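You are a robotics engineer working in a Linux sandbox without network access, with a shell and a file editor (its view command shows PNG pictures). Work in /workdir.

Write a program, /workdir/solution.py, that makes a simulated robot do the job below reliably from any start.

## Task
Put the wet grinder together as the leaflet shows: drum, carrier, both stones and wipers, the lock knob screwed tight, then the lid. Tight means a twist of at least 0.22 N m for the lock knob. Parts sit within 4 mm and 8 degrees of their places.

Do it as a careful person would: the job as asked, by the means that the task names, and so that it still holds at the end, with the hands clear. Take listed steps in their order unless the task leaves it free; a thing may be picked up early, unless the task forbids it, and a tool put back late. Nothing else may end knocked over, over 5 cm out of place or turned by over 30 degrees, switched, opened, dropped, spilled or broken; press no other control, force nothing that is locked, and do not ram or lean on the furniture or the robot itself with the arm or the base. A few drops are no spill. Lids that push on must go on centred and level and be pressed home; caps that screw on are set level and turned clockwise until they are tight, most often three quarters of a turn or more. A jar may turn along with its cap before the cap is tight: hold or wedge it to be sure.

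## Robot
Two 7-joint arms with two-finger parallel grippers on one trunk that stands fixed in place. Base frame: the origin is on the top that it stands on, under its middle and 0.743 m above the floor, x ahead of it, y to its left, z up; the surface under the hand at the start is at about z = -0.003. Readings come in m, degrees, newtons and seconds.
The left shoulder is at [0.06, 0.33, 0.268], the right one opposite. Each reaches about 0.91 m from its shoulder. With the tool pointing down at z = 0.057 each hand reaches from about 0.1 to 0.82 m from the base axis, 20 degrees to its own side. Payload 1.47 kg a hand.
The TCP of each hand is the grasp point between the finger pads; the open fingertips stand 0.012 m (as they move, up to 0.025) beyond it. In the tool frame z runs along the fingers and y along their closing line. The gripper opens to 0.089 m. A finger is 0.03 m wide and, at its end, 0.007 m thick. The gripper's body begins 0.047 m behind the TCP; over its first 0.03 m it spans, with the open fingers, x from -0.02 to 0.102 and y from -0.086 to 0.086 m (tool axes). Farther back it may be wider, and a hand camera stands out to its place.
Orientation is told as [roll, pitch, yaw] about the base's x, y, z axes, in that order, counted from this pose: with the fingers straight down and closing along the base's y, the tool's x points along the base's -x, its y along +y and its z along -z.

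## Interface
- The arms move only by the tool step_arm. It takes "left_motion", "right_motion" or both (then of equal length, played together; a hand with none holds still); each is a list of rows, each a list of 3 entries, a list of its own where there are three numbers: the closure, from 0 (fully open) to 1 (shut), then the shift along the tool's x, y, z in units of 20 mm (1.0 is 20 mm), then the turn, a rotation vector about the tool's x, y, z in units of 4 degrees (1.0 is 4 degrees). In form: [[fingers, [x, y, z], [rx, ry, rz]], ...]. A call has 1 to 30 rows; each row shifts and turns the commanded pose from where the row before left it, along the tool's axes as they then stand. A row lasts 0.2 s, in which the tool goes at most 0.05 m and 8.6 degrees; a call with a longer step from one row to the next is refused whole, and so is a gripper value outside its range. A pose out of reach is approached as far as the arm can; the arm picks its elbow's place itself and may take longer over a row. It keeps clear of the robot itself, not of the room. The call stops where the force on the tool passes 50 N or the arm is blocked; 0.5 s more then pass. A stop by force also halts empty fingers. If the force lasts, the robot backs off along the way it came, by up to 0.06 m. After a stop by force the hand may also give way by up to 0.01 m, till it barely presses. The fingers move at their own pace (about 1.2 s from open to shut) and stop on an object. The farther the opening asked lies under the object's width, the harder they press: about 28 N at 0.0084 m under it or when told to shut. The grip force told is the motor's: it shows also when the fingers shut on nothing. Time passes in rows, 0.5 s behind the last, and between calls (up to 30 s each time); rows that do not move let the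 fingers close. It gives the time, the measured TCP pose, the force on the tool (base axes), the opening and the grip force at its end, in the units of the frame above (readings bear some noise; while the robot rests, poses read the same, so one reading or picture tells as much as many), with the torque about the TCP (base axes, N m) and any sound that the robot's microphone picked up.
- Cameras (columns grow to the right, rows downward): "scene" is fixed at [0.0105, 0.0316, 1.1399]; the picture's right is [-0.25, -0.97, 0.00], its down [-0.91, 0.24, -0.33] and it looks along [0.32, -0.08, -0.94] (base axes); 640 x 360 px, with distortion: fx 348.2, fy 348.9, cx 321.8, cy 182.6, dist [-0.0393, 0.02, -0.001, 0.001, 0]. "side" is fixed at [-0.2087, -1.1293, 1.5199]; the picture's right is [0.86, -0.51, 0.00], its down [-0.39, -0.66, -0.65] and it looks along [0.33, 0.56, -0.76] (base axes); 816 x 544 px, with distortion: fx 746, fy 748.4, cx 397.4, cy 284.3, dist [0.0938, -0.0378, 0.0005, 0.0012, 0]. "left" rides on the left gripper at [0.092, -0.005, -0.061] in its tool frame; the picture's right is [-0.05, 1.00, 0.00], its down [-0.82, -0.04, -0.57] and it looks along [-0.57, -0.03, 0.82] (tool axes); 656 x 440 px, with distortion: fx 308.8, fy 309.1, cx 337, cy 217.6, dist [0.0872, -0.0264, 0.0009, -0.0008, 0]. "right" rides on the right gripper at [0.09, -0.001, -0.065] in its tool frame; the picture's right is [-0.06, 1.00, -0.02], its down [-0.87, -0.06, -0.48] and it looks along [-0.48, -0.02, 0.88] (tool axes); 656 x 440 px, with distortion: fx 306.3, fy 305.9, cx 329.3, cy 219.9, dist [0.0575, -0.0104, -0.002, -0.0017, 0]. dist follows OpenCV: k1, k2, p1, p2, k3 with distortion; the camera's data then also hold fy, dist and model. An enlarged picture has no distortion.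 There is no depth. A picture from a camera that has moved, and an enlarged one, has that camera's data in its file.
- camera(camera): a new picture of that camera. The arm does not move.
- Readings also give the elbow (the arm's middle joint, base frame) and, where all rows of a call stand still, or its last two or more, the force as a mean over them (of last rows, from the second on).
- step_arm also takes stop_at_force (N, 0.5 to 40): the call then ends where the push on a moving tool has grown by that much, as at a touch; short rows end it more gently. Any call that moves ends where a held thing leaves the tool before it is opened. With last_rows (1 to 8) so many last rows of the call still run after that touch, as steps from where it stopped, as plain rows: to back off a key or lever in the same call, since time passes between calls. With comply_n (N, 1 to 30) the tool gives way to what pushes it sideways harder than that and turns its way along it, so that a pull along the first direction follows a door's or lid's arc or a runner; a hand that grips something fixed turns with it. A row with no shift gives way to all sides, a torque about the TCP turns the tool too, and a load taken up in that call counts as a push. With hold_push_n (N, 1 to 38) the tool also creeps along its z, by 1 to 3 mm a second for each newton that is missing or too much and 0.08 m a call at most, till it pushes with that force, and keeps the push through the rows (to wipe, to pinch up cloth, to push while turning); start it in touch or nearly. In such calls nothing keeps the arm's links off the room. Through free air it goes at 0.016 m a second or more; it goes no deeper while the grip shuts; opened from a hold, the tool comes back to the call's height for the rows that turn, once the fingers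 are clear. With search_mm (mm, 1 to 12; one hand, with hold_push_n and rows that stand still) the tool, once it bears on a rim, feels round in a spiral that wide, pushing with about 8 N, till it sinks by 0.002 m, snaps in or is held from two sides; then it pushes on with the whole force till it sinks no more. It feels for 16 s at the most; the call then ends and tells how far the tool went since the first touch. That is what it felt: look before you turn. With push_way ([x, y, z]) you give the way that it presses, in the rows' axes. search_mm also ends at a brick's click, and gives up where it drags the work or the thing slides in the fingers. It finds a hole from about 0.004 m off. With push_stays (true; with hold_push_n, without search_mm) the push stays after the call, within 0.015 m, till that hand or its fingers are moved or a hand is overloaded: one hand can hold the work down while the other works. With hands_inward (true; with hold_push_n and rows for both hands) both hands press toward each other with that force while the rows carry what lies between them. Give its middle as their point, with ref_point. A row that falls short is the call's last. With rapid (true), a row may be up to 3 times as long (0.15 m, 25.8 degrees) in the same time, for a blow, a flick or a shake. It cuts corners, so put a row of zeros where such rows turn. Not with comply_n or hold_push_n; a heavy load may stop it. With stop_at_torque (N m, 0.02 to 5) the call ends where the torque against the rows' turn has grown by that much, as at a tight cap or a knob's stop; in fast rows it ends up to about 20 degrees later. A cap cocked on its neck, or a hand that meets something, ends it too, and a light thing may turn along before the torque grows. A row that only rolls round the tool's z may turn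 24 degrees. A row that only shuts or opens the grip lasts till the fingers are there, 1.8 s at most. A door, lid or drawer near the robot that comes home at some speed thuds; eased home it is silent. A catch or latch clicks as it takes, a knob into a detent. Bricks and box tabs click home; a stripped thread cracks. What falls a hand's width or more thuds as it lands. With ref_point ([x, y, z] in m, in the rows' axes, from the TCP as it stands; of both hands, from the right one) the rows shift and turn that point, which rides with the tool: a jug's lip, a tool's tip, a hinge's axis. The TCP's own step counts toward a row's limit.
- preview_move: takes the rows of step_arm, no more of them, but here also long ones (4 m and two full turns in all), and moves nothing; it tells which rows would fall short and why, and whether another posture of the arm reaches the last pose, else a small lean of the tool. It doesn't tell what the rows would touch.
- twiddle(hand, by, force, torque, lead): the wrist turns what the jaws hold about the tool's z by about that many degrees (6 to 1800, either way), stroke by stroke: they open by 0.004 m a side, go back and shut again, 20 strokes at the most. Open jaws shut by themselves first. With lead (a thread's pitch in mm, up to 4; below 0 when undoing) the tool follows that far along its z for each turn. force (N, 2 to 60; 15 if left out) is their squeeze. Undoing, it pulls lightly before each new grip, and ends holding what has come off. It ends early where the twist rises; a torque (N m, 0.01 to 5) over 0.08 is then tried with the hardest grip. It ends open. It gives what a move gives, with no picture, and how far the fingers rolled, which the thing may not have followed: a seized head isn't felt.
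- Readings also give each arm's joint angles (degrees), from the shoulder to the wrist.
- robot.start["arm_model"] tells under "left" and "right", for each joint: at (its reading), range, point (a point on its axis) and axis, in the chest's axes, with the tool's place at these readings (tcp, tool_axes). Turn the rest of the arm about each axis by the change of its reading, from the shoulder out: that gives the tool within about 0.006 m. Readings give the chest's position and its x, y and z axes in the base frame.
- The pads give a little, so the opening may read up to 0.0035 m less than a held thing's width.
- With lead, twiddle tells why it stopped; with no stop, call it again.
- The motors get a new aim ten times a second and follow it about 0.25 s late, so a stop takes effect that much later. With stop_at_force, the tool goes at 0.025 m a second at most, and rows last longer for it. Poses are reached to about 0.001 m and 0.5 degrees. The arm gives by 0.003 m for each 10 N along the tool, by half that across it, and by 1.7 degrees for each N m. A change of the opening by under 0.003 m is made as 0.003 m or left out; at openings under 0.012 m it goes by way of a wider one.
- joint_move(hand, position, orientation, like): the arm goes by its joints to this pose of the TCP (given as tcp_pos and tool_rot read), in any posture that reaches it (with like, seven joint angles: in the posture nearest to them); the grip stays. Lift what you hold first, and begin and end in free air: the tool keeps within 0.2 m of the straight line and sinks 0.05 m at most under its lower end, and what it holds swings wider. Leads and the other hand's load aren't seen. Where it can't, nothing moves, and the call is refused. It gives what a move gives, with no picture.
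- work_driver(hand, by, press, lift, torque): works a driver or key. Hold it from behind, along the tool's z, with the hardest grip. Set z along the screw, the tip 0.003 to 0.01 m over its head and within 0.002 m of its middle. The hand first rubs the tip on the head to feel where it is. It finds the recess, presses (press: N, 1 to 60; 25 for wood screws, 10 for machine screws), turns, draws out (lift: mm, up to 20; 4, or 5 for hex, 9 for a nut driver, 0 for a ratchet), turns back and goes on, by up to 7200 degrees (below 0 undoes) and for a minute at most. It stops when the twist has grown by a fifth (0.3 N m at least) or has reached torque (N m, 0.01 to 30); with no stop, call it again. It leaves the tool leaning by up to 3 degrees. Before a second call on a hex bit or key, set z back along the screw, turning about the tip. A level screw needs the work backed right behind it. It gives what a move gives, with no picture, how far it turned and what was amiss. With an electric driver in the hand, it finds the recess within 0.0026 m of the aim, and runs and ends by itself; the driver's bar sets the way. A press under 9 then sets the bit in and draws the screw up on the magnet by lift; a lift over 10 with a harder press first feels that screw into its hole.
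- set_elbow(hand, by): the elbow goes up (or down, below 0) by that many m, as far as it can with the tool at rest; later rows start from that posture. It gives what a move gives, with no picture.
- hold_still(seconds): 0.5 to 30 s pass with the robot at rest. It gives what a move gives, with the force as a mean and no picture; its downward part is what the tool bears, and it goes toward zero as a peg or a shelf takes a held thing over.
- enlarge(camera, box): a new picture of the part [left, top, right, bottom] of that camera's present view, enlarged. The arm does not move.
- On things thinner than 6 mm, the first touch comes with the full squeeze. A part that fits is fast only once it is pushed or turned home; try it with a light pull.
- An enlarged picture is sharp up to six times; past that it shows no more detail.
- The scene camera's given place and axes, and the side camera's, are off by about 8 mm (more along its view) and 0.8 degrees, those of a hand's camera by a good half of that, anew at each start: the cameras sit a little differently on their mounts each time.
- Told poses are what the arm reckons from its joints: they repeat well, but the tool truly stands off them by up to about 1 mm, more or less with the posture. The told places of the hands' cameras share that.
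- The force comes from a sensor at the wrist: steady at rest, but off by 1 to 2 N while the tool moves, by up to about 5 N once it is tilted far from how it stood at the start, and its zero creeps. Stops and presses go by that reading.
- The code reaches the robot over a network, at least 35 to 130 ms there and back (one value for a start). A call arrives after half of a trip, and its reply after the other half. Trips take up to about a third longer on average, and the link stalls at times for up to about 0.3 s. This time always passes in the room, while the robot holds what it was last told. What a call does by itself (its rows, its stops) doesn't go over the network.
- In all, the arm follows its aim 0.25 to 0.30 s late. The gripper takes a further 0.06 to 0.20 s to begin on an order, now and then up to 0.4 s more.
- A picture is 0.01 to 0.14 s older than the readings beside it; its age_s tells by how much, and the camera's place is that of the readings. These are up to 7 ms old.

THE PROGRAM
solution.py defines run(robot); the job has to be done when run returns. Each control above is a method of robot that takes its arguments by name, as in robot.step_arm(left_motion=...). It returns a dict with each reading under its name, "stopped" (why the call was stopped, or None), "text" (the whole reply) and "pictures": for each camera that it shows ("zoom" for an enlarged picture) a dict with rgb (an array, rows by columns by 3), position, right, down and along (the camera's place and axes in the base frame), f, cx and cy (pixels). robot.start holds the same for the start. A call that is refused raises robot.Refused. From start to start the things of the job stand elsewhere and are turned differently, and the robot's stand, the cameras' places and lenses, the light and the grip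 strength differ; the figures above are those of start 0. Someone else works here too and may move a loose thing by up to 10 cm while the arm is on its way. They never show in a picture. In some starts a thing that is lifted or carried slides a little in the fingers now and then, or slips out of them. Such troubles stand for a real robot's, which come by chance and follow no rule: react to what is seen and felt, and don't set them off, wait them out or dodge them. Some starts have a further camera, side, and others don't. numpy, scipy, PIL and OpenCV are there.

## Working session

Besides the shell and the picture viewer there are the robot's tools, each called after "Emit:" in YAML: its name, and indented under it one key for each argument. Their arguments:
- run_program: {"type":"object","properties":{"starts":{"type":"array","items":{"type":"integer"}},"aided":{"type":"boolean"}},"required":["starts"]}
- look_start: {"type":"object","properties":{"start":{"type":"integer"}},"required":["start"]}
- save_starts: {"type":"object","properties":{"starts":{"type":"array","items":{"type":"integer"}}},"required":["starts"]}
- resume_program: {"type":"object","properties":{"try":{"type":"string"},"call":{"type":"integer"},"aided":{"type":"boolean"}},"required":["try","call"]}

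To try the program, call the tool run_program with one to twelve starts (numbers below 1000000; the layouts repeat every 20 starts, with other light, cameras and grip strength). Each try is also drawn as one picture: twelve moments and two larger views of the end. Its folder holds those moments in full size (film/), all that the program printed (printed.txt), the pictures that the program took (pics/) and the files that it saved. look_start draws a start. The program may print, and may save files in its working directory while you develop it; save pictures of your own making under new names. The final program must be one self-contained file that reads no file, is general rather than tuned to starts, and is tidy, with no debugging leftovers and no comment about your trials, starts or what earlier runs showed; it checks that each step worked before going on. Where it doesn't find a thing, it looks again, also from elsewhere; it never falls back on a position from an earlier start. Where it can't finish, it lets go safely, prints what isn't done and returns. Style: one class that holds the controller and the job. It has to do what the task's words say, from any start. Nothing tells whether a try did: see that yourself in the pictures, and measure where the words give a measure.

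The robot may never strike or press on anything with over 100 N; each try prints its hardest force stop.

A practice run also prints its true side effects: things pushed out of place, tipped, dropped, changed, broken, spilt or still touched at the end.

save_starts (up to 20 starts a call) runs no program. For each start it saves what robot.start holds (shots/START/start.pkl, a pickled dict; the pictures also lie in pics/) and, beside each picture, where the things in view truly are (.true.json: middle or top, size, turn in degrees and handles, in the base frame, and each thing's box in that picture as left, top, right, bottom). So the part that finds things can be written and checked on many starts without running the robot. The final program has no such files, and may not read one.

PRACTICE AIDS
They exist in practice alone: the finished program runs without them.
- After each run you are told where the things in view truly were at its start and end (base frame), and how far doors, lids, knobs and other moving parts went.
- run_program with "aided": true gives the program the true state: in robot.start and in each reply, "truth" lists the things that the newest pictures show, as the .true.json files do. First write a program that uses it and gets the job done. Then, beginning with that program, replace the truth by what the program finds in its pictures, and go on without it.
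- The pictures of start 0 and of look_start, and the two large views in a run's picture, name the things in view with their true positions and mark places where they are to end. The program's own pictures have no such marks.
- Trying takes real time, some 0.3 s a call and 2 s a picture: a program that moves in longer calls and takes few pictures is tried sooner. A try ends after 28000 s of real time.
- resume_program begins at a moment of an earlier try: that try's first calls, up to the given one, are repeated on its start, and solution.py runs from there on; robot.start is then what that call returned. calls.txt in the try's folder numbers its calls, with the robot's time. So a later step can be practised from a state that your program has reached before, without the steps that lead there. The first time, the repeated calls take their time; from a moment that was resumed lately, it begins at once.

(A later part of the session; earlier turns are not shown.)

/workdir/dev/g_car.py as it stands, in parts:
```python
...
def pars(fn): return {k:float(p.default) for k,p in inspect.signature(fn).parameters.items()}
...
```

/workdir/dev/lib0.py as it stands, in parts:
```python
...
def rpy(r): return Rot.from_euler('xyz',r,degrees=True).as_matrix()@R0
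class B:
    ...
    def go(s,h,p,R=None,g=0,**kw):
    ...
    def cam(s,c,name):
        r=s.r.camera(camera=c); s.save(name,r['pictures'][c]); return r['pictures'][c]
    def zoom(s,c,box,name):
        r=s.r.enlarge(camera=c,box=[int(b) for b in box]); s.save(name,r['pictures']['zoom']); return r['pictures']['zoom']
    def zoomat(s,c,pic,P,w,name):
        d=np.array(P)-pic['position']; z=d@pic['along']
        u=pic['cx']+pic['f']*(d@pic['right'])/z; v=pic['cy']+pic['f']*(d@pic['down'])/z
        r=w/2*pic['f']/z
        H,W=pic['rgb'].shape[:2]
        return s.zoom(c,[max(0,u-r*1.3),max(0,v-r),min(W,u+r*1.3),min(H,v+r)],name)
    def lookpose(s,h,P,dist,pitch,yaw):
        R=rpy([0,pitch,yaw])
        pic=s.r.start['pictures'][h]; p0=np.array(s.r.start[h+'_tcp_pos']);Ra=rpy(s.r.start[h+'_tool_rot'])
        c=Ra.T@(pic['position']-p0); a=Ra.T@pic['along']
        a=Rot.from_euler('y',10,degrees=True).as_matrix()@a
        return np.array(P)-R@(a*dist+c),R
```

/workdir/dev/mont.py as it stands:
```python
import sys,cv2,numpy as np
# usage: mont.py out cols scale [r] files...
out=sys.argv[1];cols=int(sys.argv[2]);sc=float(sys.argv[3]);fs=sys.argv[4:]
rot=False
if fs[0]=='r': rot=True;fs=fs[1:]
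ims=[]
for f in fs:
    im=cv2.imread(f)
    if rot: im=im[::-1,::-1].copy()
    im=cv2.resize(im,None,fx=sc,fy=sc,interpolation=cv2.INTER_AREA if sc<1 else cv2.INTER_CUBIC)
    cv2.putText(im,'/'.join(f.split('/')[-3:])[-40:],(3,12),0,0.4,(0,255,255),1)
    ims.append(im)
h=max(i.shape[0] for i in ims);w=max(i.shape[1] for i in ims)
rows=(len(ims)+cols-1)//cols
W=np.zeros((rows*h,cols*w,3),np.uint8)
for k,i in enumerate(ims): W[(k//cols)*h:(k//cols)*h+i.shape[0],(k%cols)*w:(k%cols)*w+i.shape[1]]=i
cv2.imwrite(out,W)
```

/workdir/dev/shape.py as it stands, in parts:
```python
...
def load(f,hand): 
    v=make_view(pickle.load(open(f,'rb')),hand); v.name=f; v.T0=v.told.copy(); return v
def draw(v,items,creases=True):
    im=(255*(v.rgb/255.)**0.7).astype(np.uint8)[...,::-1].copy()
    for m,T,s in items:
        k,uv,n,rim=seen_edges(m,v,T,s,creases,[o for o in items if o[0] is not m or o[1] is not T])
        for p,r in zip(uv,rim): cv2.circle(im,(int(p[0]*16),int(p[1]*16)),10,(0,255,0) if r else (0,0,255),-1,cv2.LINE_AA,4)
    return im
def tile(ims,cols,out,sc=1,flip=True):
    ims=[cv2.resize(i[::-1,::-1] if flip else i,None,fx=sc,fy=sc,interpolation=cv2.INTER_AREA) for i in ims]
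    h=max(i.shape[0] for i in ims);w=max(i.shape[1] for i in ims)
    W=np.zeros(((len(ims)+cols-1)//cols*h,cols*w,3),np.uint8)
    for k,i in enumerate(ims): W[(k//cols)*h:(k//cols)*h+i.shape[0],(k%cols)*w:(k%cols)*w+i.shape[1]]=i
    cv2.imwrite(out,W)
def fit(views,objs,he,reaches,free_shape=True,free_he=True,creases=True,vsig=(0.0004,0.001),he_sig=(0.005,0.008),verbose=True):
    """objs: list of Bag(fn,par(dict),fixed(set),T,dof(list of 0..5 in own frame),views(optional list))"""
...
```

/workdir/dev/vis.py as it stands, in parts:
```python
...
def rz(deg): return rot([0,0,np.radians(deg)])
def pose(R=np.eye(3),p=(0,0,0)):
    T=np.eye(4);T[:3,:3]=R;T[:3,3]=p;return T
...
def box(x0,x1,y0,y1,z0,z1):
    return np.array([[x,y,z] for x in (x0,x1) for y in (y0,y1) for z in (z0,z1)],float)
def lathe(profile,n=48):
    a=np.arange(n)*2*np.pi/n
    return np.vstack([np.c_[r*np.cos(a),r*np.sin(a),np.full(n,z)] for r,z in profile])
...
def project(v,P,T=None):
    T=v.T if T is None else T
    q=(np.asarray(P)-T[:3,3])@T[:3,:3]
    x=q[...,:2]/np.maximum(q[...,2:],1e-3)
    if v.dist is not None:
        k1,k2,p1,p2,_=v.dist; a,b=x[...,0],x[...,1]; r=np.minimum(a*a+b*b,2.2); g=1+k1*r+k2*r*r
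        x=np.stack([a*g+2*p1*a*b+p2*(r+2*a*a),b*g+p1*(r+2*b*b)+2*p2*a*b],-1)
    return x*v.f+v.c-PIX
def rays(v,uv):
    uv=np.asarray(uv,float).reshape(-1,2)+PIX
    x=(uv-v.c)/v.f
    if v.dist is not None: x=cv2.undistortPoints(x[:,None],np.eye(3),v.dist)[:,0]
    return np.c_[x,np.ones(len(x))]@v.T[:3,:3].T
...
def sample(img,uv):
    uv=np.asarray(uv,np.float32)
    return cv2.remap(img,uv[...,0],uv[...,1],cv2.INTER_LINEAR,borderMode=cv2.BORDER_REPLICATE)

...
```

View /workdir/dev/m.png

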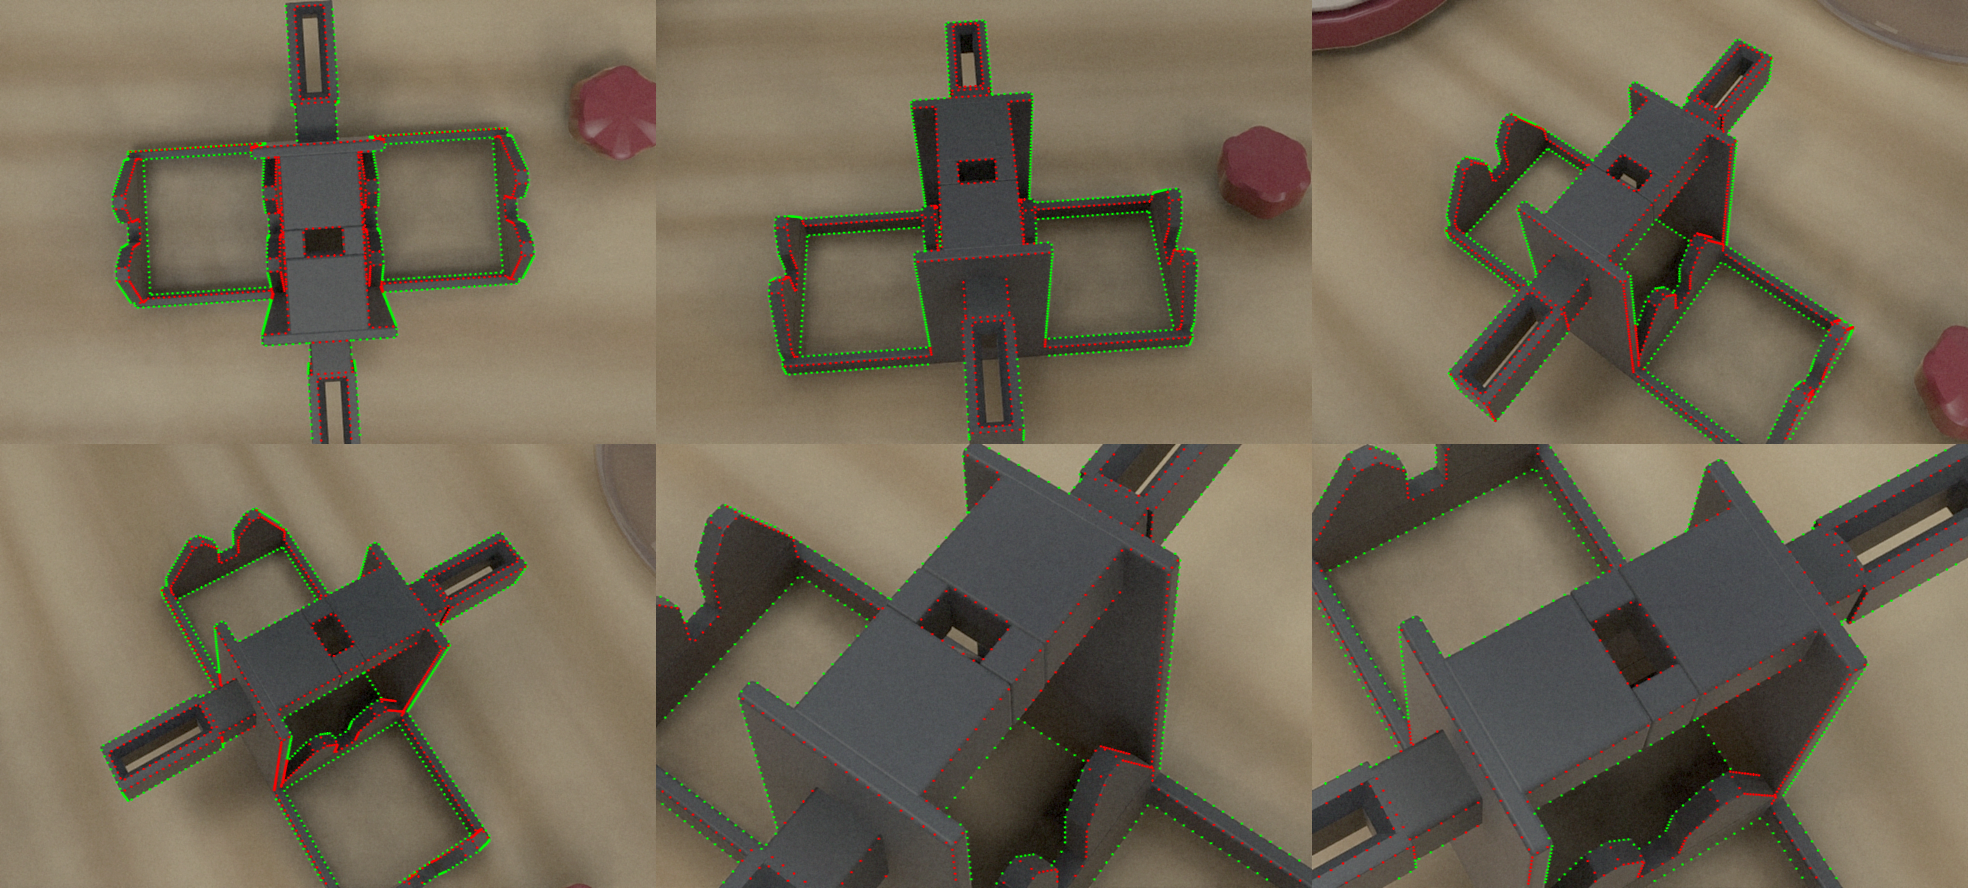

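```bash
cd /workdir/dev; cat > g_left.py <<'E'
from shape import *
from g_car import pars
def rbox(a,b,z0,z1,r,n=4):
    t=np.linspace(0,np.pi/2,n); P=[]
    d=np.array([[np.cos(u)*np.cos(w),np.cos(u)*np.sin(w),np.sin(u)] for u in t[:-1] for w in t]+[[0,0,1]])
    for sx in(1,-1):
        for sy in (1,-1):
            P+=[(d*r+[a-r,b-r,0])*[sx,sy,1]+[0,0,z1-r],(d*r+[a-r,b-r,0])*[sx,sy,-1]+[0,0,z0+r]]
    return np.vstack(P)
def ring(r,z,n=48): return lathe([(r,z)],n)
def stone(r=23,h=21,c=1.5,ar=3,ah=30.5):
    S=[lathe([(r-c,-h),(r,-h+c),(r,h-c),(r-c,h)],32),lathe([(ar,-ah),(ar,ah)],16)]
    return [s[:,[2,0,1]] for s in S],[]
def wiper(a=6.5,b=16.5,hz=15,r=1.5,t=2,w=11.5,L=83):
    return [rbox(a,b,-hz,0,r),box(-t,t,-w,w,-L,-hz+1)],[]
def base(dr=60,dz=80,dt=4,sr=5.2,sz=156,fw=3.7,fz=167,tr=3.7,tz=178,tc=1):
    a=np.linspace(-.75,.75,5)
    fl=np.array([[g*sr*np.cos(u),fw*u/.75,z] for g in(1,-1) for u in a for z in (sz,fz)])
    return [lathe([(dr,dz-dt),(dr,dz)],32),lathe([(sr,dz),(sr,sz)],16),fl,lathe([(tr,fz),(tr,tz-tc),(tr-tc,tz)],16)],[]
def drum_out(R=89.5,H=106,Rb=80,Ri=87,Rm=83):
    return [lathe([(Rb,0),(R,H)],64)],[ring(Ri,H,64)]
def tube(r=9.5,ri=6,z=68):
    return [lathe([(r,z-15),(r,z)],24)],[ring(ri,z,24)]
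if __name__=='__main__':
    d='../runs/003_start0/';d2='../runs/002_start0/'
    L=lambda dd,s:[load(dd+n+'.pkl','left') for n in s.split()]
    vs=L(d,'cz0 cz1 cz2 czz0 czz1 czz2')+L(d2,'c1 c2')
    vb=L(d,'dz0 dz1 dz2 dzz0 dzz1 dzz2')+L(d2,'d1 d2')
    vd=L(d,'ez0')+L(d2,'c3')
    ps,pw=pars(stone),pars(wiper)
    O=[Bag(fn=stone,par=ps,fixed=set(),T=pose(rz(-173),[0.297,0.224,0.031]),dof=[0,1,2,4,5],views=vs),
       Bag(fn=stone,par=ps,fixed=set(),T=pose(rz(-168),[0.305,0.142,0.031]),dof=[0,1,2,4,5],views=vs),
       Bag(fn=wiper,par=pw,fixed={'L'},T=pose(rz(93),[0.283,0.325,0.091]),dof=[0,1,2,5],views=vs),
       Bag(fn=wiper,par=pw,fixed={'L'},T=pose(rz(102),[0.275,0.287,0.091]),dof=[0,1,2,5],views=vs),
       Bag(fn=base,par=pars(base),fixed={'tz'},T=pose(rz(-80),[0.3255,-0.078,-0.003]),dof=[0,1,2,5],views=vb,step=1.0),
       Bag(fn=drum_out,par=pars(drum_out),fixed={'H'},T=pose(rz(-80),[0.46,0.227,-0.003]),dof=[0,1,2],views=vd)]
    he={'left':np.zeros(6)}
    fit(vs+vb+vd,O[:4],he,[8,8,6,6,4,4,3],free_shape=False)
    fit(vs+vb+vd,O[:4],he,[3,2,2,1.5,1,1])
    # triangulate hand-picked points
    def tri(obs):
        A=np.zeros((3,3));b=np.zeros(3)
        for v,(x,y) in obs:
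            r=rays(v,[655-x,443-y])[0];r/=np.linalg.norm(r);M=np.eye(3)-np.outer(r,r);A+=M;b+=M@v.T[:3,3]
        return np.linalg.solve(A,b)
    print('tip',tri([(vb[0],(336,281)),(vb[1],(396,86)),(vb[2],(375,165))]))
    print('foot',tri([(vb[4],(351,288)),(vb[5],(341,284))]))
    print('tube',tri([(vd[0],(325,217)),(vd[1],(322,170))]))
    pickle.dump((he,O),open('left.pkl','wb'))
    tile([draw(v,[(o.m,o.T,1) for o in O[:4]]) for v in [vs[i] for i in (1,3,5)]],3,'m.png')
E
python3 g_left.py
```

```text
left he mm [-2.23  0.13 -9.44] deg [ 0.491 -0.032  0.068]
stone [296.5  223.64  30.27] [ 1.0000e-02 -4.6000e-01 -1.7252e+02] {'r': 23.0, 'h': 21.0, 'c': 1.5, 'ar': 3.0, 'ah': 30.5}
stone [304.99 142.9   29.68] [-1.0000e-02  8.5000e-01 -1.6711e+02] {'r': 23.0, 'h': 21.0, 'c': 1.5, 'ar': 3.0, 'ah': 30.5}
wiper [283.17 323.98  89.24] [ 0.   -0.   93.27] {'a': 6.5, 'b': 16.5, 'hz': 15.0, 'r': 1.5, 't': 2.0, 'w': 11.5, 'L': 83.0}
wiper [274.64 286.65  89.2 ] [  0.     0.   102.18] {'a': 6.5, 'b': 16.5, 'hz': 15.0, 'r': 1.5, 't': 2.0, 'w': 11.5, 'L': 83.0}
res [0.12, 0.33, 0.25, 0.47, 0.21, 0.2, 1.39, 0.19, -1.0, -1.0, -1.0, -1.0, -1.0, -1.0, -1.0, -1.0, -1.0, -1.0]
view d [0.11, 0.14, 0.1, 0.13, 0.07, 0.13, 0.09, 0.21, 0.0, 0.0, 0.0, 0.0, 0.0, 0.0, 0.0, 0.0, 0.0, 0.0]
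left he mm [ -2.31   0.09 -10.24] deg [0.366 0.031 0.119]
stone [296.57 223.83  31.06] [ 3.0000e-02 -1.2600e+00 -1.7339e+02] {'r': 22.92, 'h': 20.53, 'c': 0.19, 'ar': 3.54, 'ah': 30.22}
stone [305.1  142.89  30.4 ] [-2.0000e-02 -1.9000e-01 -1.6839e+02] {'r': 22.92, 'h': 20.53, 'c': 0.19, 'ar': 3.54, 'ah': 30.22}
wiper [283.45 324.15  90.45] [ 0.   -0.   93.19] {'a': 6.48, 'b': 16.66, 'hz': 17.01, 'r': 2.12, 't': 1.79, 'w': 11.88, 'L': 83.0}
wiper [274.91 286.84  90.44] [  0.     0.   101.68] {'a': 6.48, 'b': 16.66, 'hz': 17.01, 'r': 2.12, 't': 1.79, 'w': 11.88, 'L': 83.0}
res [0.04, 0.13, 0.05, 0.18, 0.06, 0.04, 0.39, 0.07, -1.0, -1.0, -1.0, -1.0, -1.0, -1.0, -1.0, -1.0, -1.0, -1.0]
view d [0.19, 0.13, 0.15, 0.16, 0.1, 0.09, 0.19, 0.22, 0.0, 0.0, 0.0, 0.0, 0.0, 0.0, 0.0, 0.0, 0.0, 0.0]
tip [ 0.31503026 -0.0804647   0.1741836 ]
foot [ 0.3140682  -0.07990639  0.06609405]
tube [0.45989537 0.22642681 0.07331025]
```

```bash
cd /workdir/dev; cat > g_left2.py <<'E'
from g_left import *
np.set_printoptions(suppress=True)
def stone2(r=22.9,h=20.6,c=0.6,ar=3.5,ah=30.2,taper=0):
    S=[lathe([(r-c-taper,-h),(r-taper,-h+c),(r+taper,h-c),(r-c+taper,h)],32),lathe([(ar,-ah),(ar,ah)],16)]
    return [s[:,[2,0,1]] for s in S],[]
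def drum(R=89.5,H=106,Rb=80,Ri=87,tr=9.5,ti=6,tz=76,fz=10,fr=79,lip=2):
    return [lathe([(tr,fz),(tr,tz)],24)],[ring(Ri,H,48),ring(R,H,48),ring(ti,tz,24)]
def drum_o(R=89.5,H=106,Rb=80): return [lathe([(Rb,0),(R,H)],48)],[]
def floor(fz=10,fr=79): return [lathe([(1,0),(1,1)],8)],[ring(fr,fz)]
d='../runs/003_start0/';d2='../runs/002_start0/'
L=lambda dd,s:[load(dd+n+'.pkl','left') for n in s.split()]
vs=L(d,'cz0 cz1 cz2 czz0 czz1 czz2')+L(d2,'c1 c2')
vb=L(d,'dz0 dz1 dz2 dzz0 dzz1 dzz2')+L(d2,'d1 d2')
vd=L(d,'ez0')+L(d2,'c3')
he,O=pickle.load(open('left.pkl','rb'))
ps=pars(stone2)
for o in O[:4]: o.views=vs
for o in O[:2]: o.fn=stone2;o.par=ps
O[0].T=pose(rz(-173)@rot([0,np.radians(2),0]),O[0].T[:3,3])
O[4].views=vb;O[4].T[:3,3]=[0.3146,-0.0802,-0.003];O[4].par.update(dz=69.5)
O[5]=Bag(fn=drum,par=pars(drum),fixed={'H','fz'},T=pose(rz(-60),[0.46,0.2268,-0.003]),dof=[0,1,2],views=vd)
fit(vs+vb+vd,O,he,[3,3,2,2,2,1.5,1.5,1,1,.7,.7,.5])
for v in vd: v.T0=v.T
o=Bag(fn=drum_o,par=pars(drum_o),fixed={'H'},T=O[5].T,dof=[])
fit(vd[1:],[o],{'left':np.zeros(6)},[8,6,4,3,2,1],free_he=False,creases=False)
I=[(o.m,o.T,1) for o in O]
tile([draw(v,I) for v in [vs[3],vs[5],vb[1],vb[2],vb[4],vd[0]]],3,'m.png',0.8)
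pickle.dump(he,open('he_left.pkl','wb'))
E
python3 g_left2.py
```

```text
left he mm [ -1.89   0.43 -11.73] deg [0.4   0.03  0.148]
stone2 [296.61 224.06  31.3 ] [   0.01   -1.25 -173.45] {'r': 23.06, 'h': 20.55, 'c': 0.15, 'ar': 3.62, 'ah': 30.33, 'taper': -0.01}
stone2 [305.09 142.78  30.66] [  -0.01   -0.32 -168.6 ] {'r': 23.06, 'h': 20.55, 'c': 0.15, 'ar': 3.62, 'ah': 30.33, 'taper': -0.01}
wiper [283.47 324.79  91.1 ] [ 0.   -0.   93.17] {'a': 6.5, 'b': 16.71, 'hz': 17.01, 'r': 2.11, 't': 1.8, 'w': 11.92, 'L': 83.0}
wiper [274.88 287.35  91.05] [  0.     0.   101.64] {'a': 6.5, 'b': 16.71, 'hz': 17.01, 'r': 2.11, 't': 1.8, 'w': 11.92, 'L': 83.0}
base [315.13 -79.84  -3.37] [  0.    -0.   -80.21] {'dr': 62.64, 'dz': 71.86, 'dt': 6.77, 'sr': 5.54, 'sz': 153.62, 'fw': 3.62, 'fz': 165.76, 'tr': 3.65, 'tz': 178.0, 'tc': 0.89}
drum [460.11 227.03  -3.6 ] [ -0.  -0. -60.] {'R': 89.34, 'H': 106.0, 'Rb': 80.0, 'Ri': 86.3, 'tr': 10.45, 'ti': 6.26, 'tz': 78.21, 'fz': 10.0, 'fr': 79.0, 'lip': 2.0}
res [0.04, 0.11, 0.05, 0.15, 0.06, 0.04, 0.37, 0.06, 0.08, 0.04, 0.06, 0.1, 0.11, 0.1, 0.11, 0.06, 0.06, 0.06]
view d [0.15, 0.12, 0.15, 0.08, 0.06, 0.13, 0.19, 0.2, 0.32, 0.14, 0.05, 0.15, 0.23, 0.35, 0.28, 0.25, 0.05, 0.05]
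left he mm [-0. -0. -0.] deg [-0.  0.  0.]
drum_o [460.11 227.03  -3.6 ] [ -0.  -0. -60.] {'R': 86.23, 'H': 106.0, 'Rb': 86.28}
res [0.19]
view d [0.35]
```

View /workdir/dev/m.png

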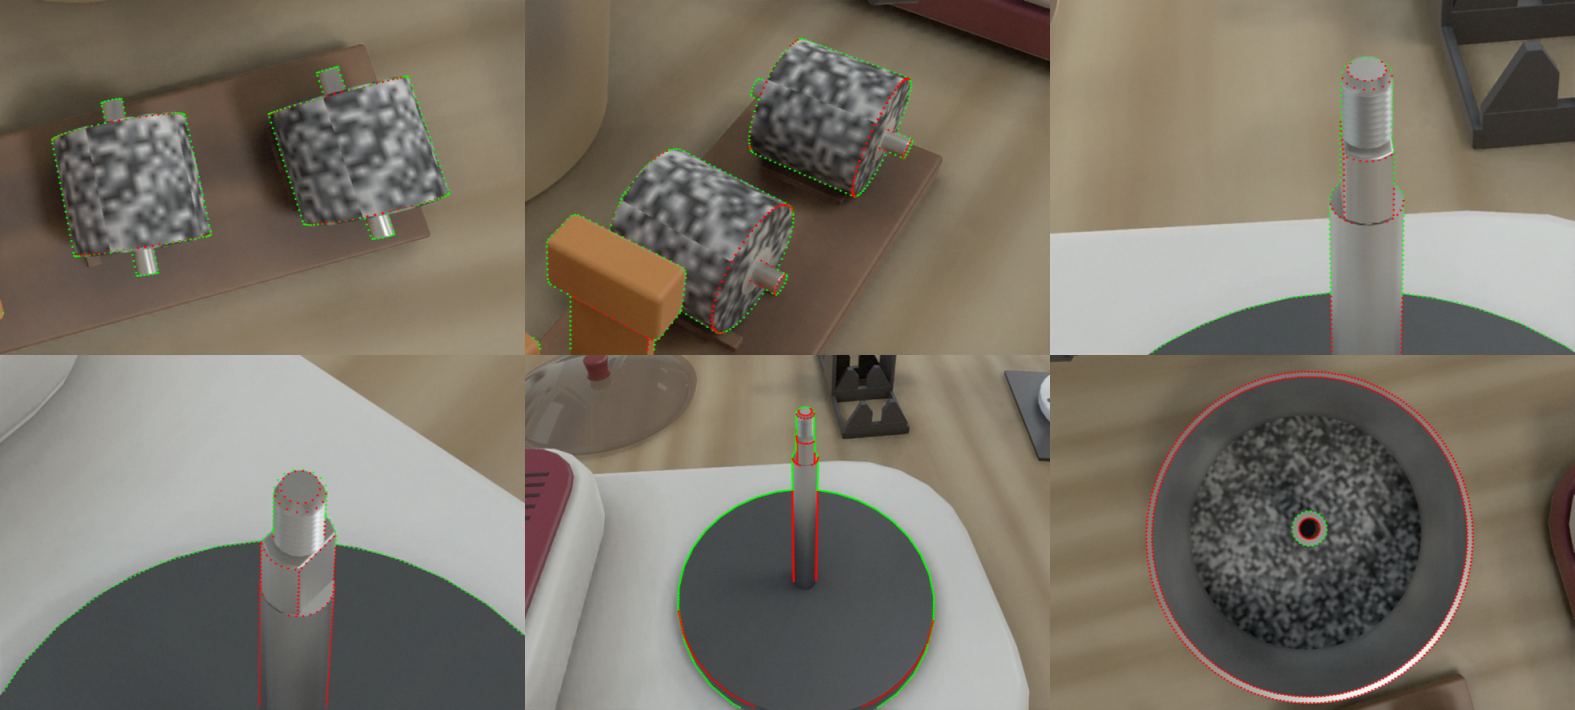

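```bash
cd /workdir
cat dev/lib0.py > solution.py; cat >> solution.py <<'E'
def run(robot):
    b=B(robot)
    def grip(h,g):
        b.last=robot.step_arm(**{h+'_motion':[[g,[0,0,0],[0,0,0]]]}); print(g,b.last[h+'_finger_gap'],b.last['time'])
    b.go('right',[0.35,-0.4,0.30],rpy([0,0,0]))
    b.go('left',[0.45,0.0,0.55],rpy([0,-70,-15]),g=0.48)
    sc=robot.start['pictures']['scene']
    for i,a in enumerate([0,-90]):
        R=rpy([0,-70,-15])@Rot.from_euler('z',a,degrees=True).as_matrix()
        b.go('left',[0.45,0.0,0.55],R,g=0.48)
        p,R=b.pose('left')
        z=b.zoomat('scene',sc,p+R@[0.02,0,-0.06],0.2,'g%d'%i)
        pickle.dump((p,R,b.last['left_finger_gap']),open('g%d_pose.pkl'%i,'wb'))
    b.go('left',[0.35,0.25,0.35],rpy([0,0,0]),g=0)
    for i,g in enumerate([0,0.25,0.5,0.75,0.87,1]):
        grip('left',g)
        b.cam('left','f%d'%i); pickle.dump((*b.pose('left'),b.last['left_finger_gap']),open('f%d_pose.pkl'%i,'wb'))
    grip('left',0.6)
    b.zoom('left',[240,220,440,360],'fz')
    grip('left',0)
    C=[0.345,-0.455,0.008]
    for i,(d,pi,ya) in enumerate([(0.2,20,-40),(0.2,-25,-80),(0.2,-20,-130)]):
        b.go('right',*b.lookpose('right',C,d,pi,ya))
        p=b.cam('right','k%d'%i)
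        b.zoomat('right',p,C,0.05,'kz%d'%i)
    b.go('right',[0.35,-0.35,0.30],rpy([0,0,0]))
    C=[0.531,-0.314,0.02]
    for i,(d,pi,ya) in enumerate([(0.28,15,0),(0.25,-35,-10),(0.25,-20,-70)]):
        b.go('right',*b.lookpose('right',C,d,pi,ya))
        p=b.cam('right','l%d'%i)
        b.zoomat('right',p,C,0.17,'lz%d'%i)
        b.zoomat('right',p,[0.531,-0.314,0.03],0.05,'lzz%d'%i)
E
```

```text
(no output)
```

Emit:
run_program:
  starts: [0]
  aided: true

```text
start 0: the program ran to its end; ended at 41 s after 44 calls; force stops 0; side effects: none; picture: runs/004_start0/film.png
truly, at the start (base frame, m): wet grinder base middle [0.37, -0.07, 0.086], turned -80.0 degrees; grinder drum middle [0.46, 0.227, 0.05], turned -60.0 degrees; roller carrier middle [0.287, -0.352, 0.037], turned -77.0 degrees; roller stone middle [0.297, 0.224, 0.031], turned -173.0 degrees; roller stone middle [0.305, 0.142, 0.031], turned -168.0 degrees; batter wiper middle [0.283, 0.325, 0.05], turned 93.0 degrees; batter wiper middle [0.275, 0.287, 0.05], turned 102.0 degrees; grinder lid middle [0.531, -0.314, 0.02], turned -95.0 degrees; lock knob middle [0.345, -0.455, 0.008], turned -54.0 degrees; roller holder middle [0.286, 0.233, 0.015], turned -78.0 degrees
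truly, at the end (base frame, m): wet grinder base middle [0.37, -0.07, 0.086], turned -80.0 degrees; grinder drum middle [0.46, 0.227, 0.05], turned -60.0 degrees; roller carrier middle [0.287, -0.352, 0.037], turned -77.0 degrees; roller stone middle [0.297, 0.224, 0.031], turned -173.0 degrees; roller stone middle [0.305, 0.142, 0.031], turned -168.0 degrees; batter wiper middle [0.283, 0.325, 0.05], turned 93.0 degrees; batter wiper middle [0.275, 0.287, 0.05], turned 102.0 degrees; grinder lid middle [0.531, -0.314, 0.02], turned -95.0 degrees; lock knob middle [0.345, -0.455, 0.008], turned -54.0 degrees; wet grinder leaflet middle [0.76, -0.327, 0.122], turned -79.0 degrees; roller holder middle [0.286, 0.233, 0.015], turned -78.0 degrees
right go [ 0.35 -0.4   0.3 ] -> [0.3498, -0.4, 0.2998] [-0.1, 0.1, 0.1] None []
left go [0.45 0.   0.55] -> [0.4497, -0.0005, 0.5494] [-0.3, -69.9, -14.5] None []
left go [0.45 0.   0.55] -> [0.4507, 0.0004, 0.5506] [-0.2, -70.0, -15.2] None []
left go [0.45 0.   0.55] -> [0.4496, 0.0001, 0.55] [-70.3, 0.0, 75.3] None []
left go [0.35 0.25 0.35] -> [0.3495, 0.251, 0.3513] [0.3, 0.3, 0.0] None []
0 0.0888 12.2
0.25 0.0668 13.5
0.5 0.0448 15.0
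0.75 0.022 16.6
0.87 0.012 17.9
1 0.0 19.1
0.6 0.036 20.8
0 0.0888 22.7
right go [ 0.398 -0.495  0.116] -> [0.3979, -0.4954, 0.1155] [0.1, 20.3, -40.2] None []
right go [ 0.344 -0.425  0.132] -> [0.3435, -0.4256, 0.1328] [0.4, -25.2, -80.1] None []
right go [ 0.36  -0.443  0.134] -> [0.3602, -0.4427, 0.1338] [-0.2, -20.2, -130.1] None []
right go [ 0.35 -0.35  0.3 ] -> [0.3498, -0.3499, 0.3004] [0.0, -0.1, 0.4] None []
right go [ 0.583 -0.309  0.214] -> [0.5826, -0.3091, 0.2127] [0.1, 15.2, -0.1] None []
right go [ 0.442 -0.294  0.166] -> [0.4425, -0.2941, 0.1657] [-0.1, -35.2, -10.0] None []
right go [ 0.518 -0.266  0.185] -> [0.5178, -0.2653, 0.1844] [-0.2, -19.9, -70.1] None []
```

```bash
cd /workdir/dev; cat > g_grip.py <<'E'
from shape import *
d='../runs/004_start0/'
ims=[]
for i in (0,1):
    v=load(d+'g%d.pkl'%i,None); p,R,gap=pickle.load(open(d+'g%d_pose.pkl'%i,'rb'))
    a=np.arange(-110,130,0.3)/1000; z=np.arange(-170,40,0.3)/1000
    A,Z=np.meshgrid(a,z); P=p+A[...,None]*R[:,1-i]+Z[...,None]*R[:,2]
    im=sample((255*(v.rgb/255.)**0.5).astype(np.uint8),project(v,P))[...,::-1].copy()
    for t in range(-100,130,20):
        x=int((t+110)/.3); cv2.line(im,(x,0),(x,700),(0,255,255) if t==0 else (0,160,0),1); cv2.putText(im,str(t),(x,12),0,.4,(0,0,255))
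    for t in range(-160,40,20):
        y=int((t+170)/.3); cv2.line(im,(0,y),(800,y),(0,255,255) if t==0 else (0,160,0),1); cv2.putText(im,str(t),(0,y),0,.4,(0,0,255))
    ims.append(im); print(gap,R.T@(v.T[:3,3]-p))
tile(ims,2,'m.png',1,False)
E
python3 g_grip.py; cd ..; d=runs/004_start0; python3 dev/mont.py dev/m2.png 4 0.7 r $d/f0.png $d/f2.png $d/f4.png $d/fz.png $d/kz0.png $d/kz1.png $d/lz1.png $d/lzz1.png
```

```text
0.046 [-0.40567279 -0.08743043 -0.60811963]
0.046 [ 0.08095618 -0.4095054  -0.60624623]
```

View /workdir/dev/m.png

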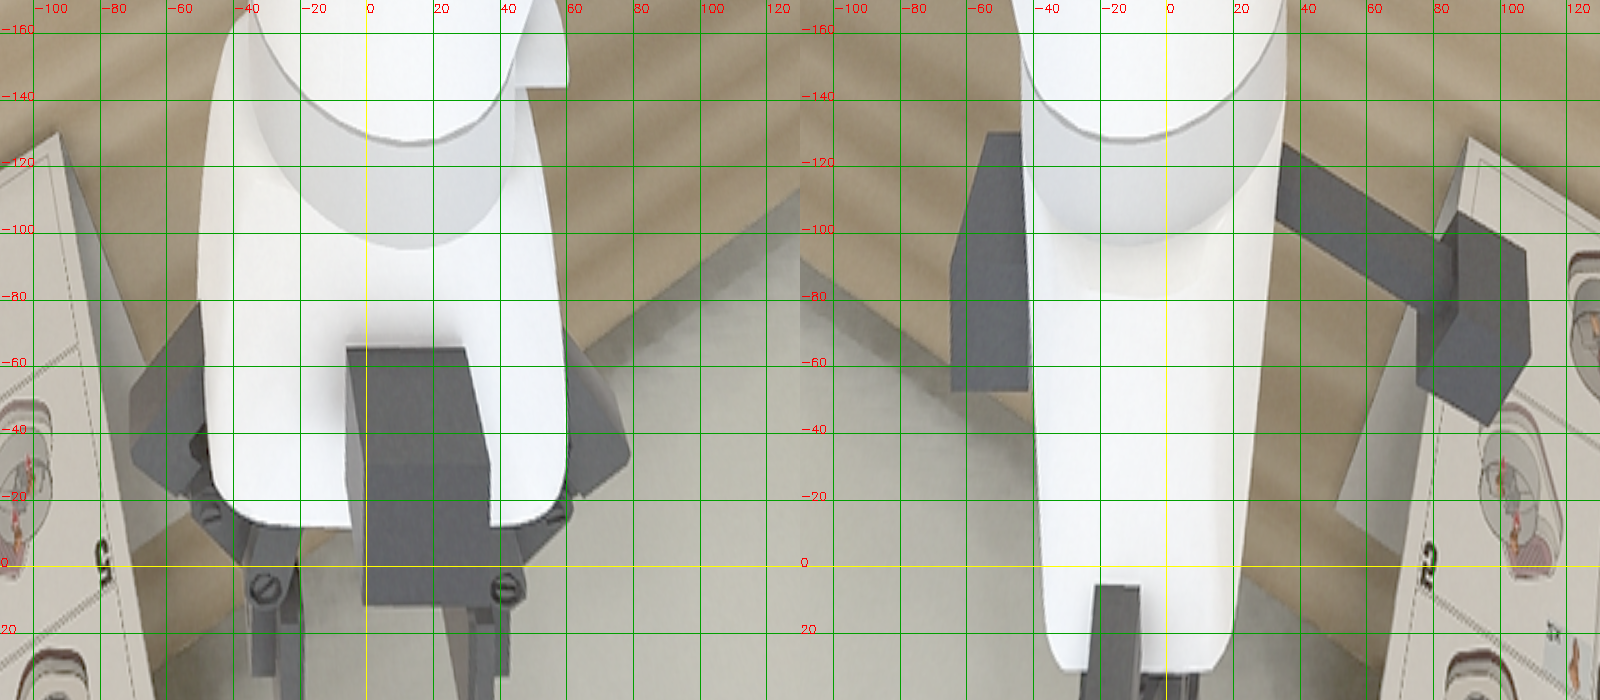

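View /workdir/dev/m2.png

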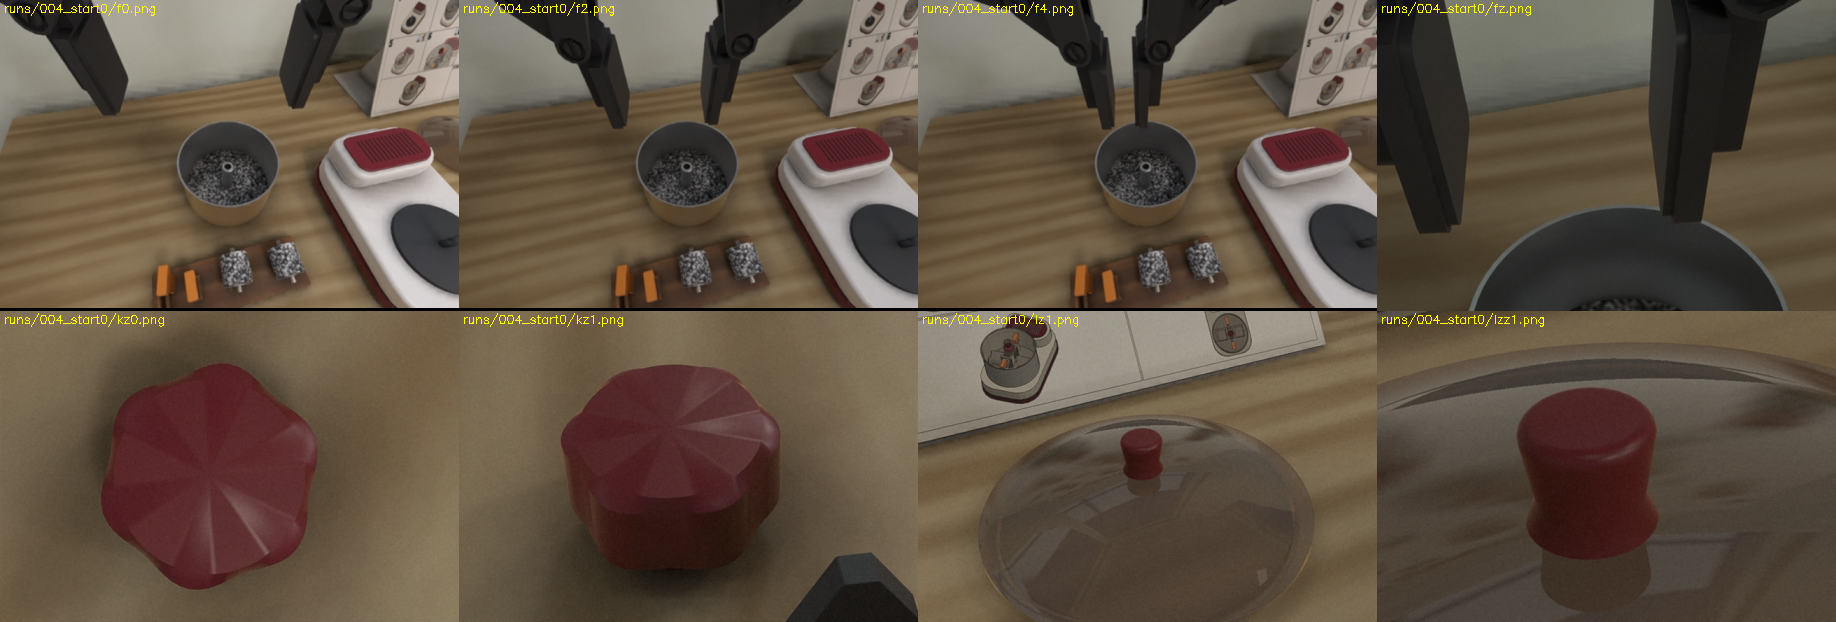

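```bash
cd /workdir; cat dev/lib0.py > solution.py; cat >> solution.py <<'E'
def run(robot):
    b=B(robot)
    b.go('right',[0.3,-0.5,0.30],rpy([0,0,0]))
    sc=robot.start['pictures']['scene']
    P=np.array([0.42,-0.03,0.5]); v=P+[0,0.06,0]-sc['position']; v/=np.linalg.norm(v)
    z=np.array([0,-1.,0]); z-=v*(v@z); z/=np.linalg.norm(z)
    Ra=np.c_[v,np.cross(z,v),z]
    b.go('left',P,rpy([0,0,-30]),g=0.48)
    for i,a in enumerate([0,90,-90]):
        R=Ra@Rot.from_euler('z',[-90,0,0][i],degrees=True).as_matrix() if i<2 else None
        if R is None: break
        b.go('left',P,R,g=0.48)
        p,R=b.pose('left')
        zz=b.zoomat('scene',sc,p+R@[0.02,0,-0.06],0.2,'g%d'%(1-i))
        pickle.dump((p,R,b.last['left_finger_gap']),open('g%d_pose.pkl'%(1-i),'wb'))
E
```

```text
(no output)
```

Emit:
run_program:
  starts: [0]

```text
start 0: the program ran to its end; ended at 9 s after 6 calls; force stops 0; side effects: none; picture: runs/005_start0/film.png
truly, at the start (base frame, m): wet grinder base middle [0.37, -0.07, 0.086], turned -80.0 degrees; grinder drum middle [0.46, 0.227, 0.05], turned -60.0 degrees; roller carrier middle [0.287, -0.352, 0.037], turned -77.0 degrees; roller stone middle [0.297, 0.224, 0.031], turned -173.0 degrees; roller stone middle [0.305, 0.142, 0.031], turned -168.0 degrees; batter wiper middle [0.283, 0.325, 0.05], turned 93.0 degrees; batter wiper middle [0.275, 0.287, 0.05], turned 102.0 degrees; grinder lid middle [0.531, -0.314, 0.02], turned -95.0 degrees; lock knob middle [0.345, -0.455, 0.008], turned -54.0 degrees; roller holder middle [0.286, 0.233, 0.015], turned -78.0 degrees
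truly, at the end (base frame, m): wet grinder base middle [0.37, -0.07, 0.086], turned -80.0 degrees; grinder drum middle [0.46, 0.227, 0.05], turned -60.0 degrees; roller carrier middle [0.287, -0.352, 0.037], turned -77.0 degrees; roller stone middle [0.297, 0.224, 0.031], turned -173.0 degrees; roller stone middle [0.305, 0.142, 0.031], turned -168.0 degrees; batter wiper middle [0.283, 0.325, 0.05], turned 93.0 degrees; batter wiper middle [0.275, 0.287, 0.05], turned 102.0 degrees; grinder lid middle [0.531, -0.314, 0.02], turned -95.0 degrees; lock knob middle [0.345, -0.455, 0.008], turned -54.0 degrees
right go [ 0.3 -0.5  0.3] -> [0.2992, -0.5004, 0.3] [0.0, 0.0, 0.1] None []
left go [ 0.42 -0.03  0.5 ] -> [0.42, -0.0297, 0.5] [-0.2, -0.1, -29.9] None []
left go [ 0.42 -0.03  0.5 ] -> [0.42, -0.0303, 0.4999] [-89.8, -32.5, -0.1] None []
left go [ 0.42 -0.03  0.5 ] -> [0.42, -0.0307, 0.5006] [-89.3, -81.7, -0.5] None []
```

```bash
cd /workdir/dev; sed -i 's/004_start0/005_start0/' g_grip.py; python3 g_grip.py
```

```text
0.046 [-0.57341374 -0.49726567 -0.06480404]
0.046 [ 0.00158764 -0.75963422 -0.0638372 ]
```

View /workdir/dev/m.png

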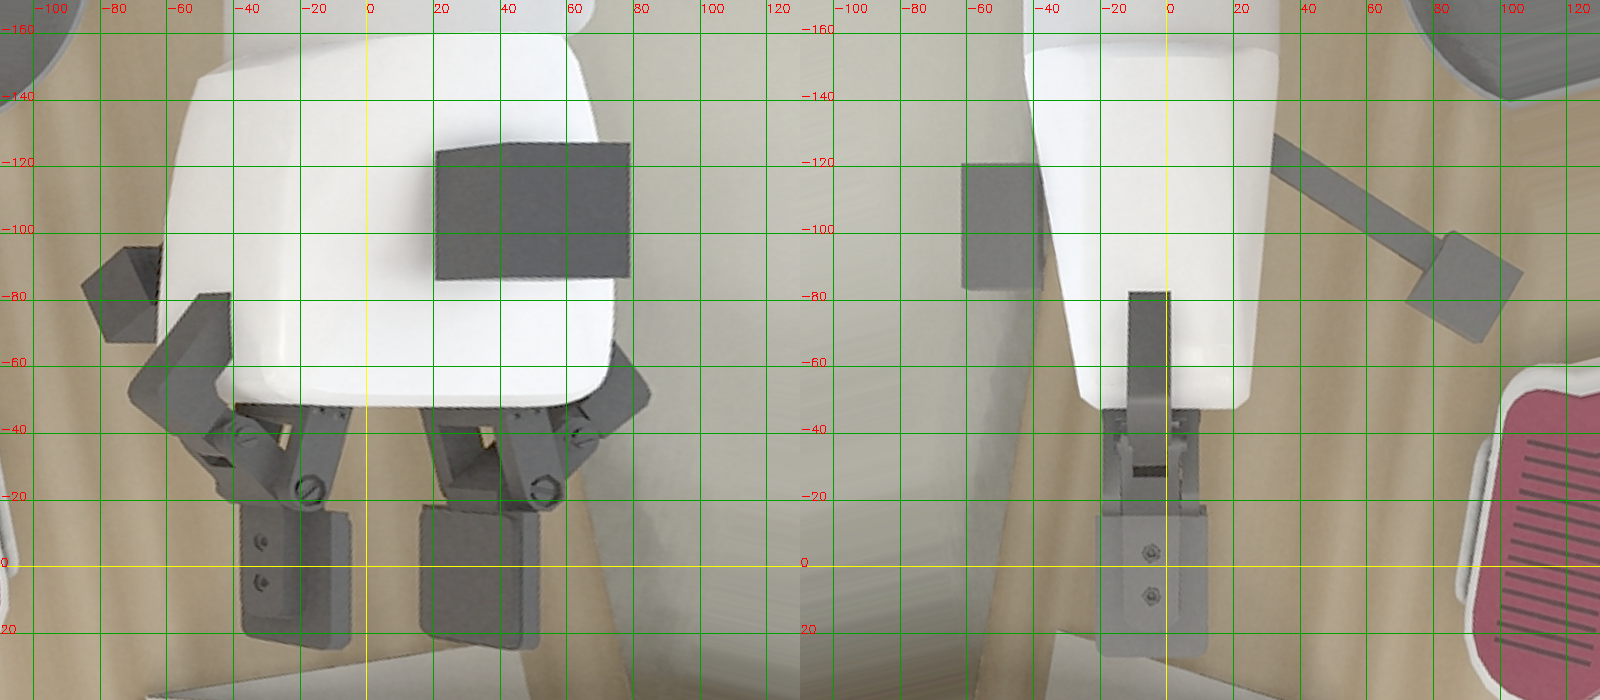

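```bash
cd /workdir
cat dev/lib0.py > solution.py; cat >> solution.py <<'E'
import time
def rows_to(b,h,ways,g):
    p,R=b.pose(h); rows=[]
    for q,Q in ways:
        rows.append([g,list(R.T@(np.array(q)-p)/0.02),list(np.degrees(Rot.from_matrix(R.T@Q).as_rotvec())/4)]); p,R=np.array(q),Q
    return rows
def polar(b,h,q,rel,tiltv,n=10):
    sh=np.array([0.06,0.33 if h=='left' else -0.33]); p,R=b.pose(h)
    d0=p[:2]-sh;d1=np.array(q[:2])-sh
    a0,a1=np.degrees(np.arctan2(d0[1],d0[0])),np.degrees(np.arctan2(d1[1],d1[0]))
    y0=b.last[h+'_tool_rot'][2]; sg=1 if h=='left' else -1
    r0=sg*((sg*(y0-a0))%360); r1=sg*rel
    W=[]
    for t in np.linspace(0,1,n+1)[1:]:
        a=a0+(a1-a0)*t; r=np.linalg.norm(d0)*(1-t)+np.linalg.norm(d1)*t
        W.append(([sh[0]+r*np.cos(np.radians(a)),sh[1]+r*np.sin(np.radians(a)),p[2]*(1-t)+(q[2]+0.15)*t],Rot.from_rotvec(np.array(tiltv)*t,degrees=True).as_matrix()@rpy([0,0,a+r0+(r1-r0)*t])))
    for t in (0.1,0.05,0.025,0): W.append((np.array(q)+[0,0,t],W[-1][1]))
    return W
def run(robot):
    b=B(robot)
    b.go('right',[0.35,-0.6,0.35],rpy([0,0,0]))
    first=True
    for r,z in ((0.105,0.11),(0.125,0.11),(0.125,0.03),(0.16,0.11),(0.16,0.03),(0.2,0.05)):
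      for tilt in (0,25):
        out=[]
        for rel in (30,90,135,180,225,270,330):
            q=[0.06+r,0.33,z]
            t=time.time()
            res=robot.preview_move(left_motion=rows_to(b,'left',polar(b,'left',q,rel,[0,tilt,0]),0.7))
            if first: print(res); first=False
            print(r,z,tilt,rel,res['text'][:420].replace('\n',' | '))
E
```

```text
(no output)
```

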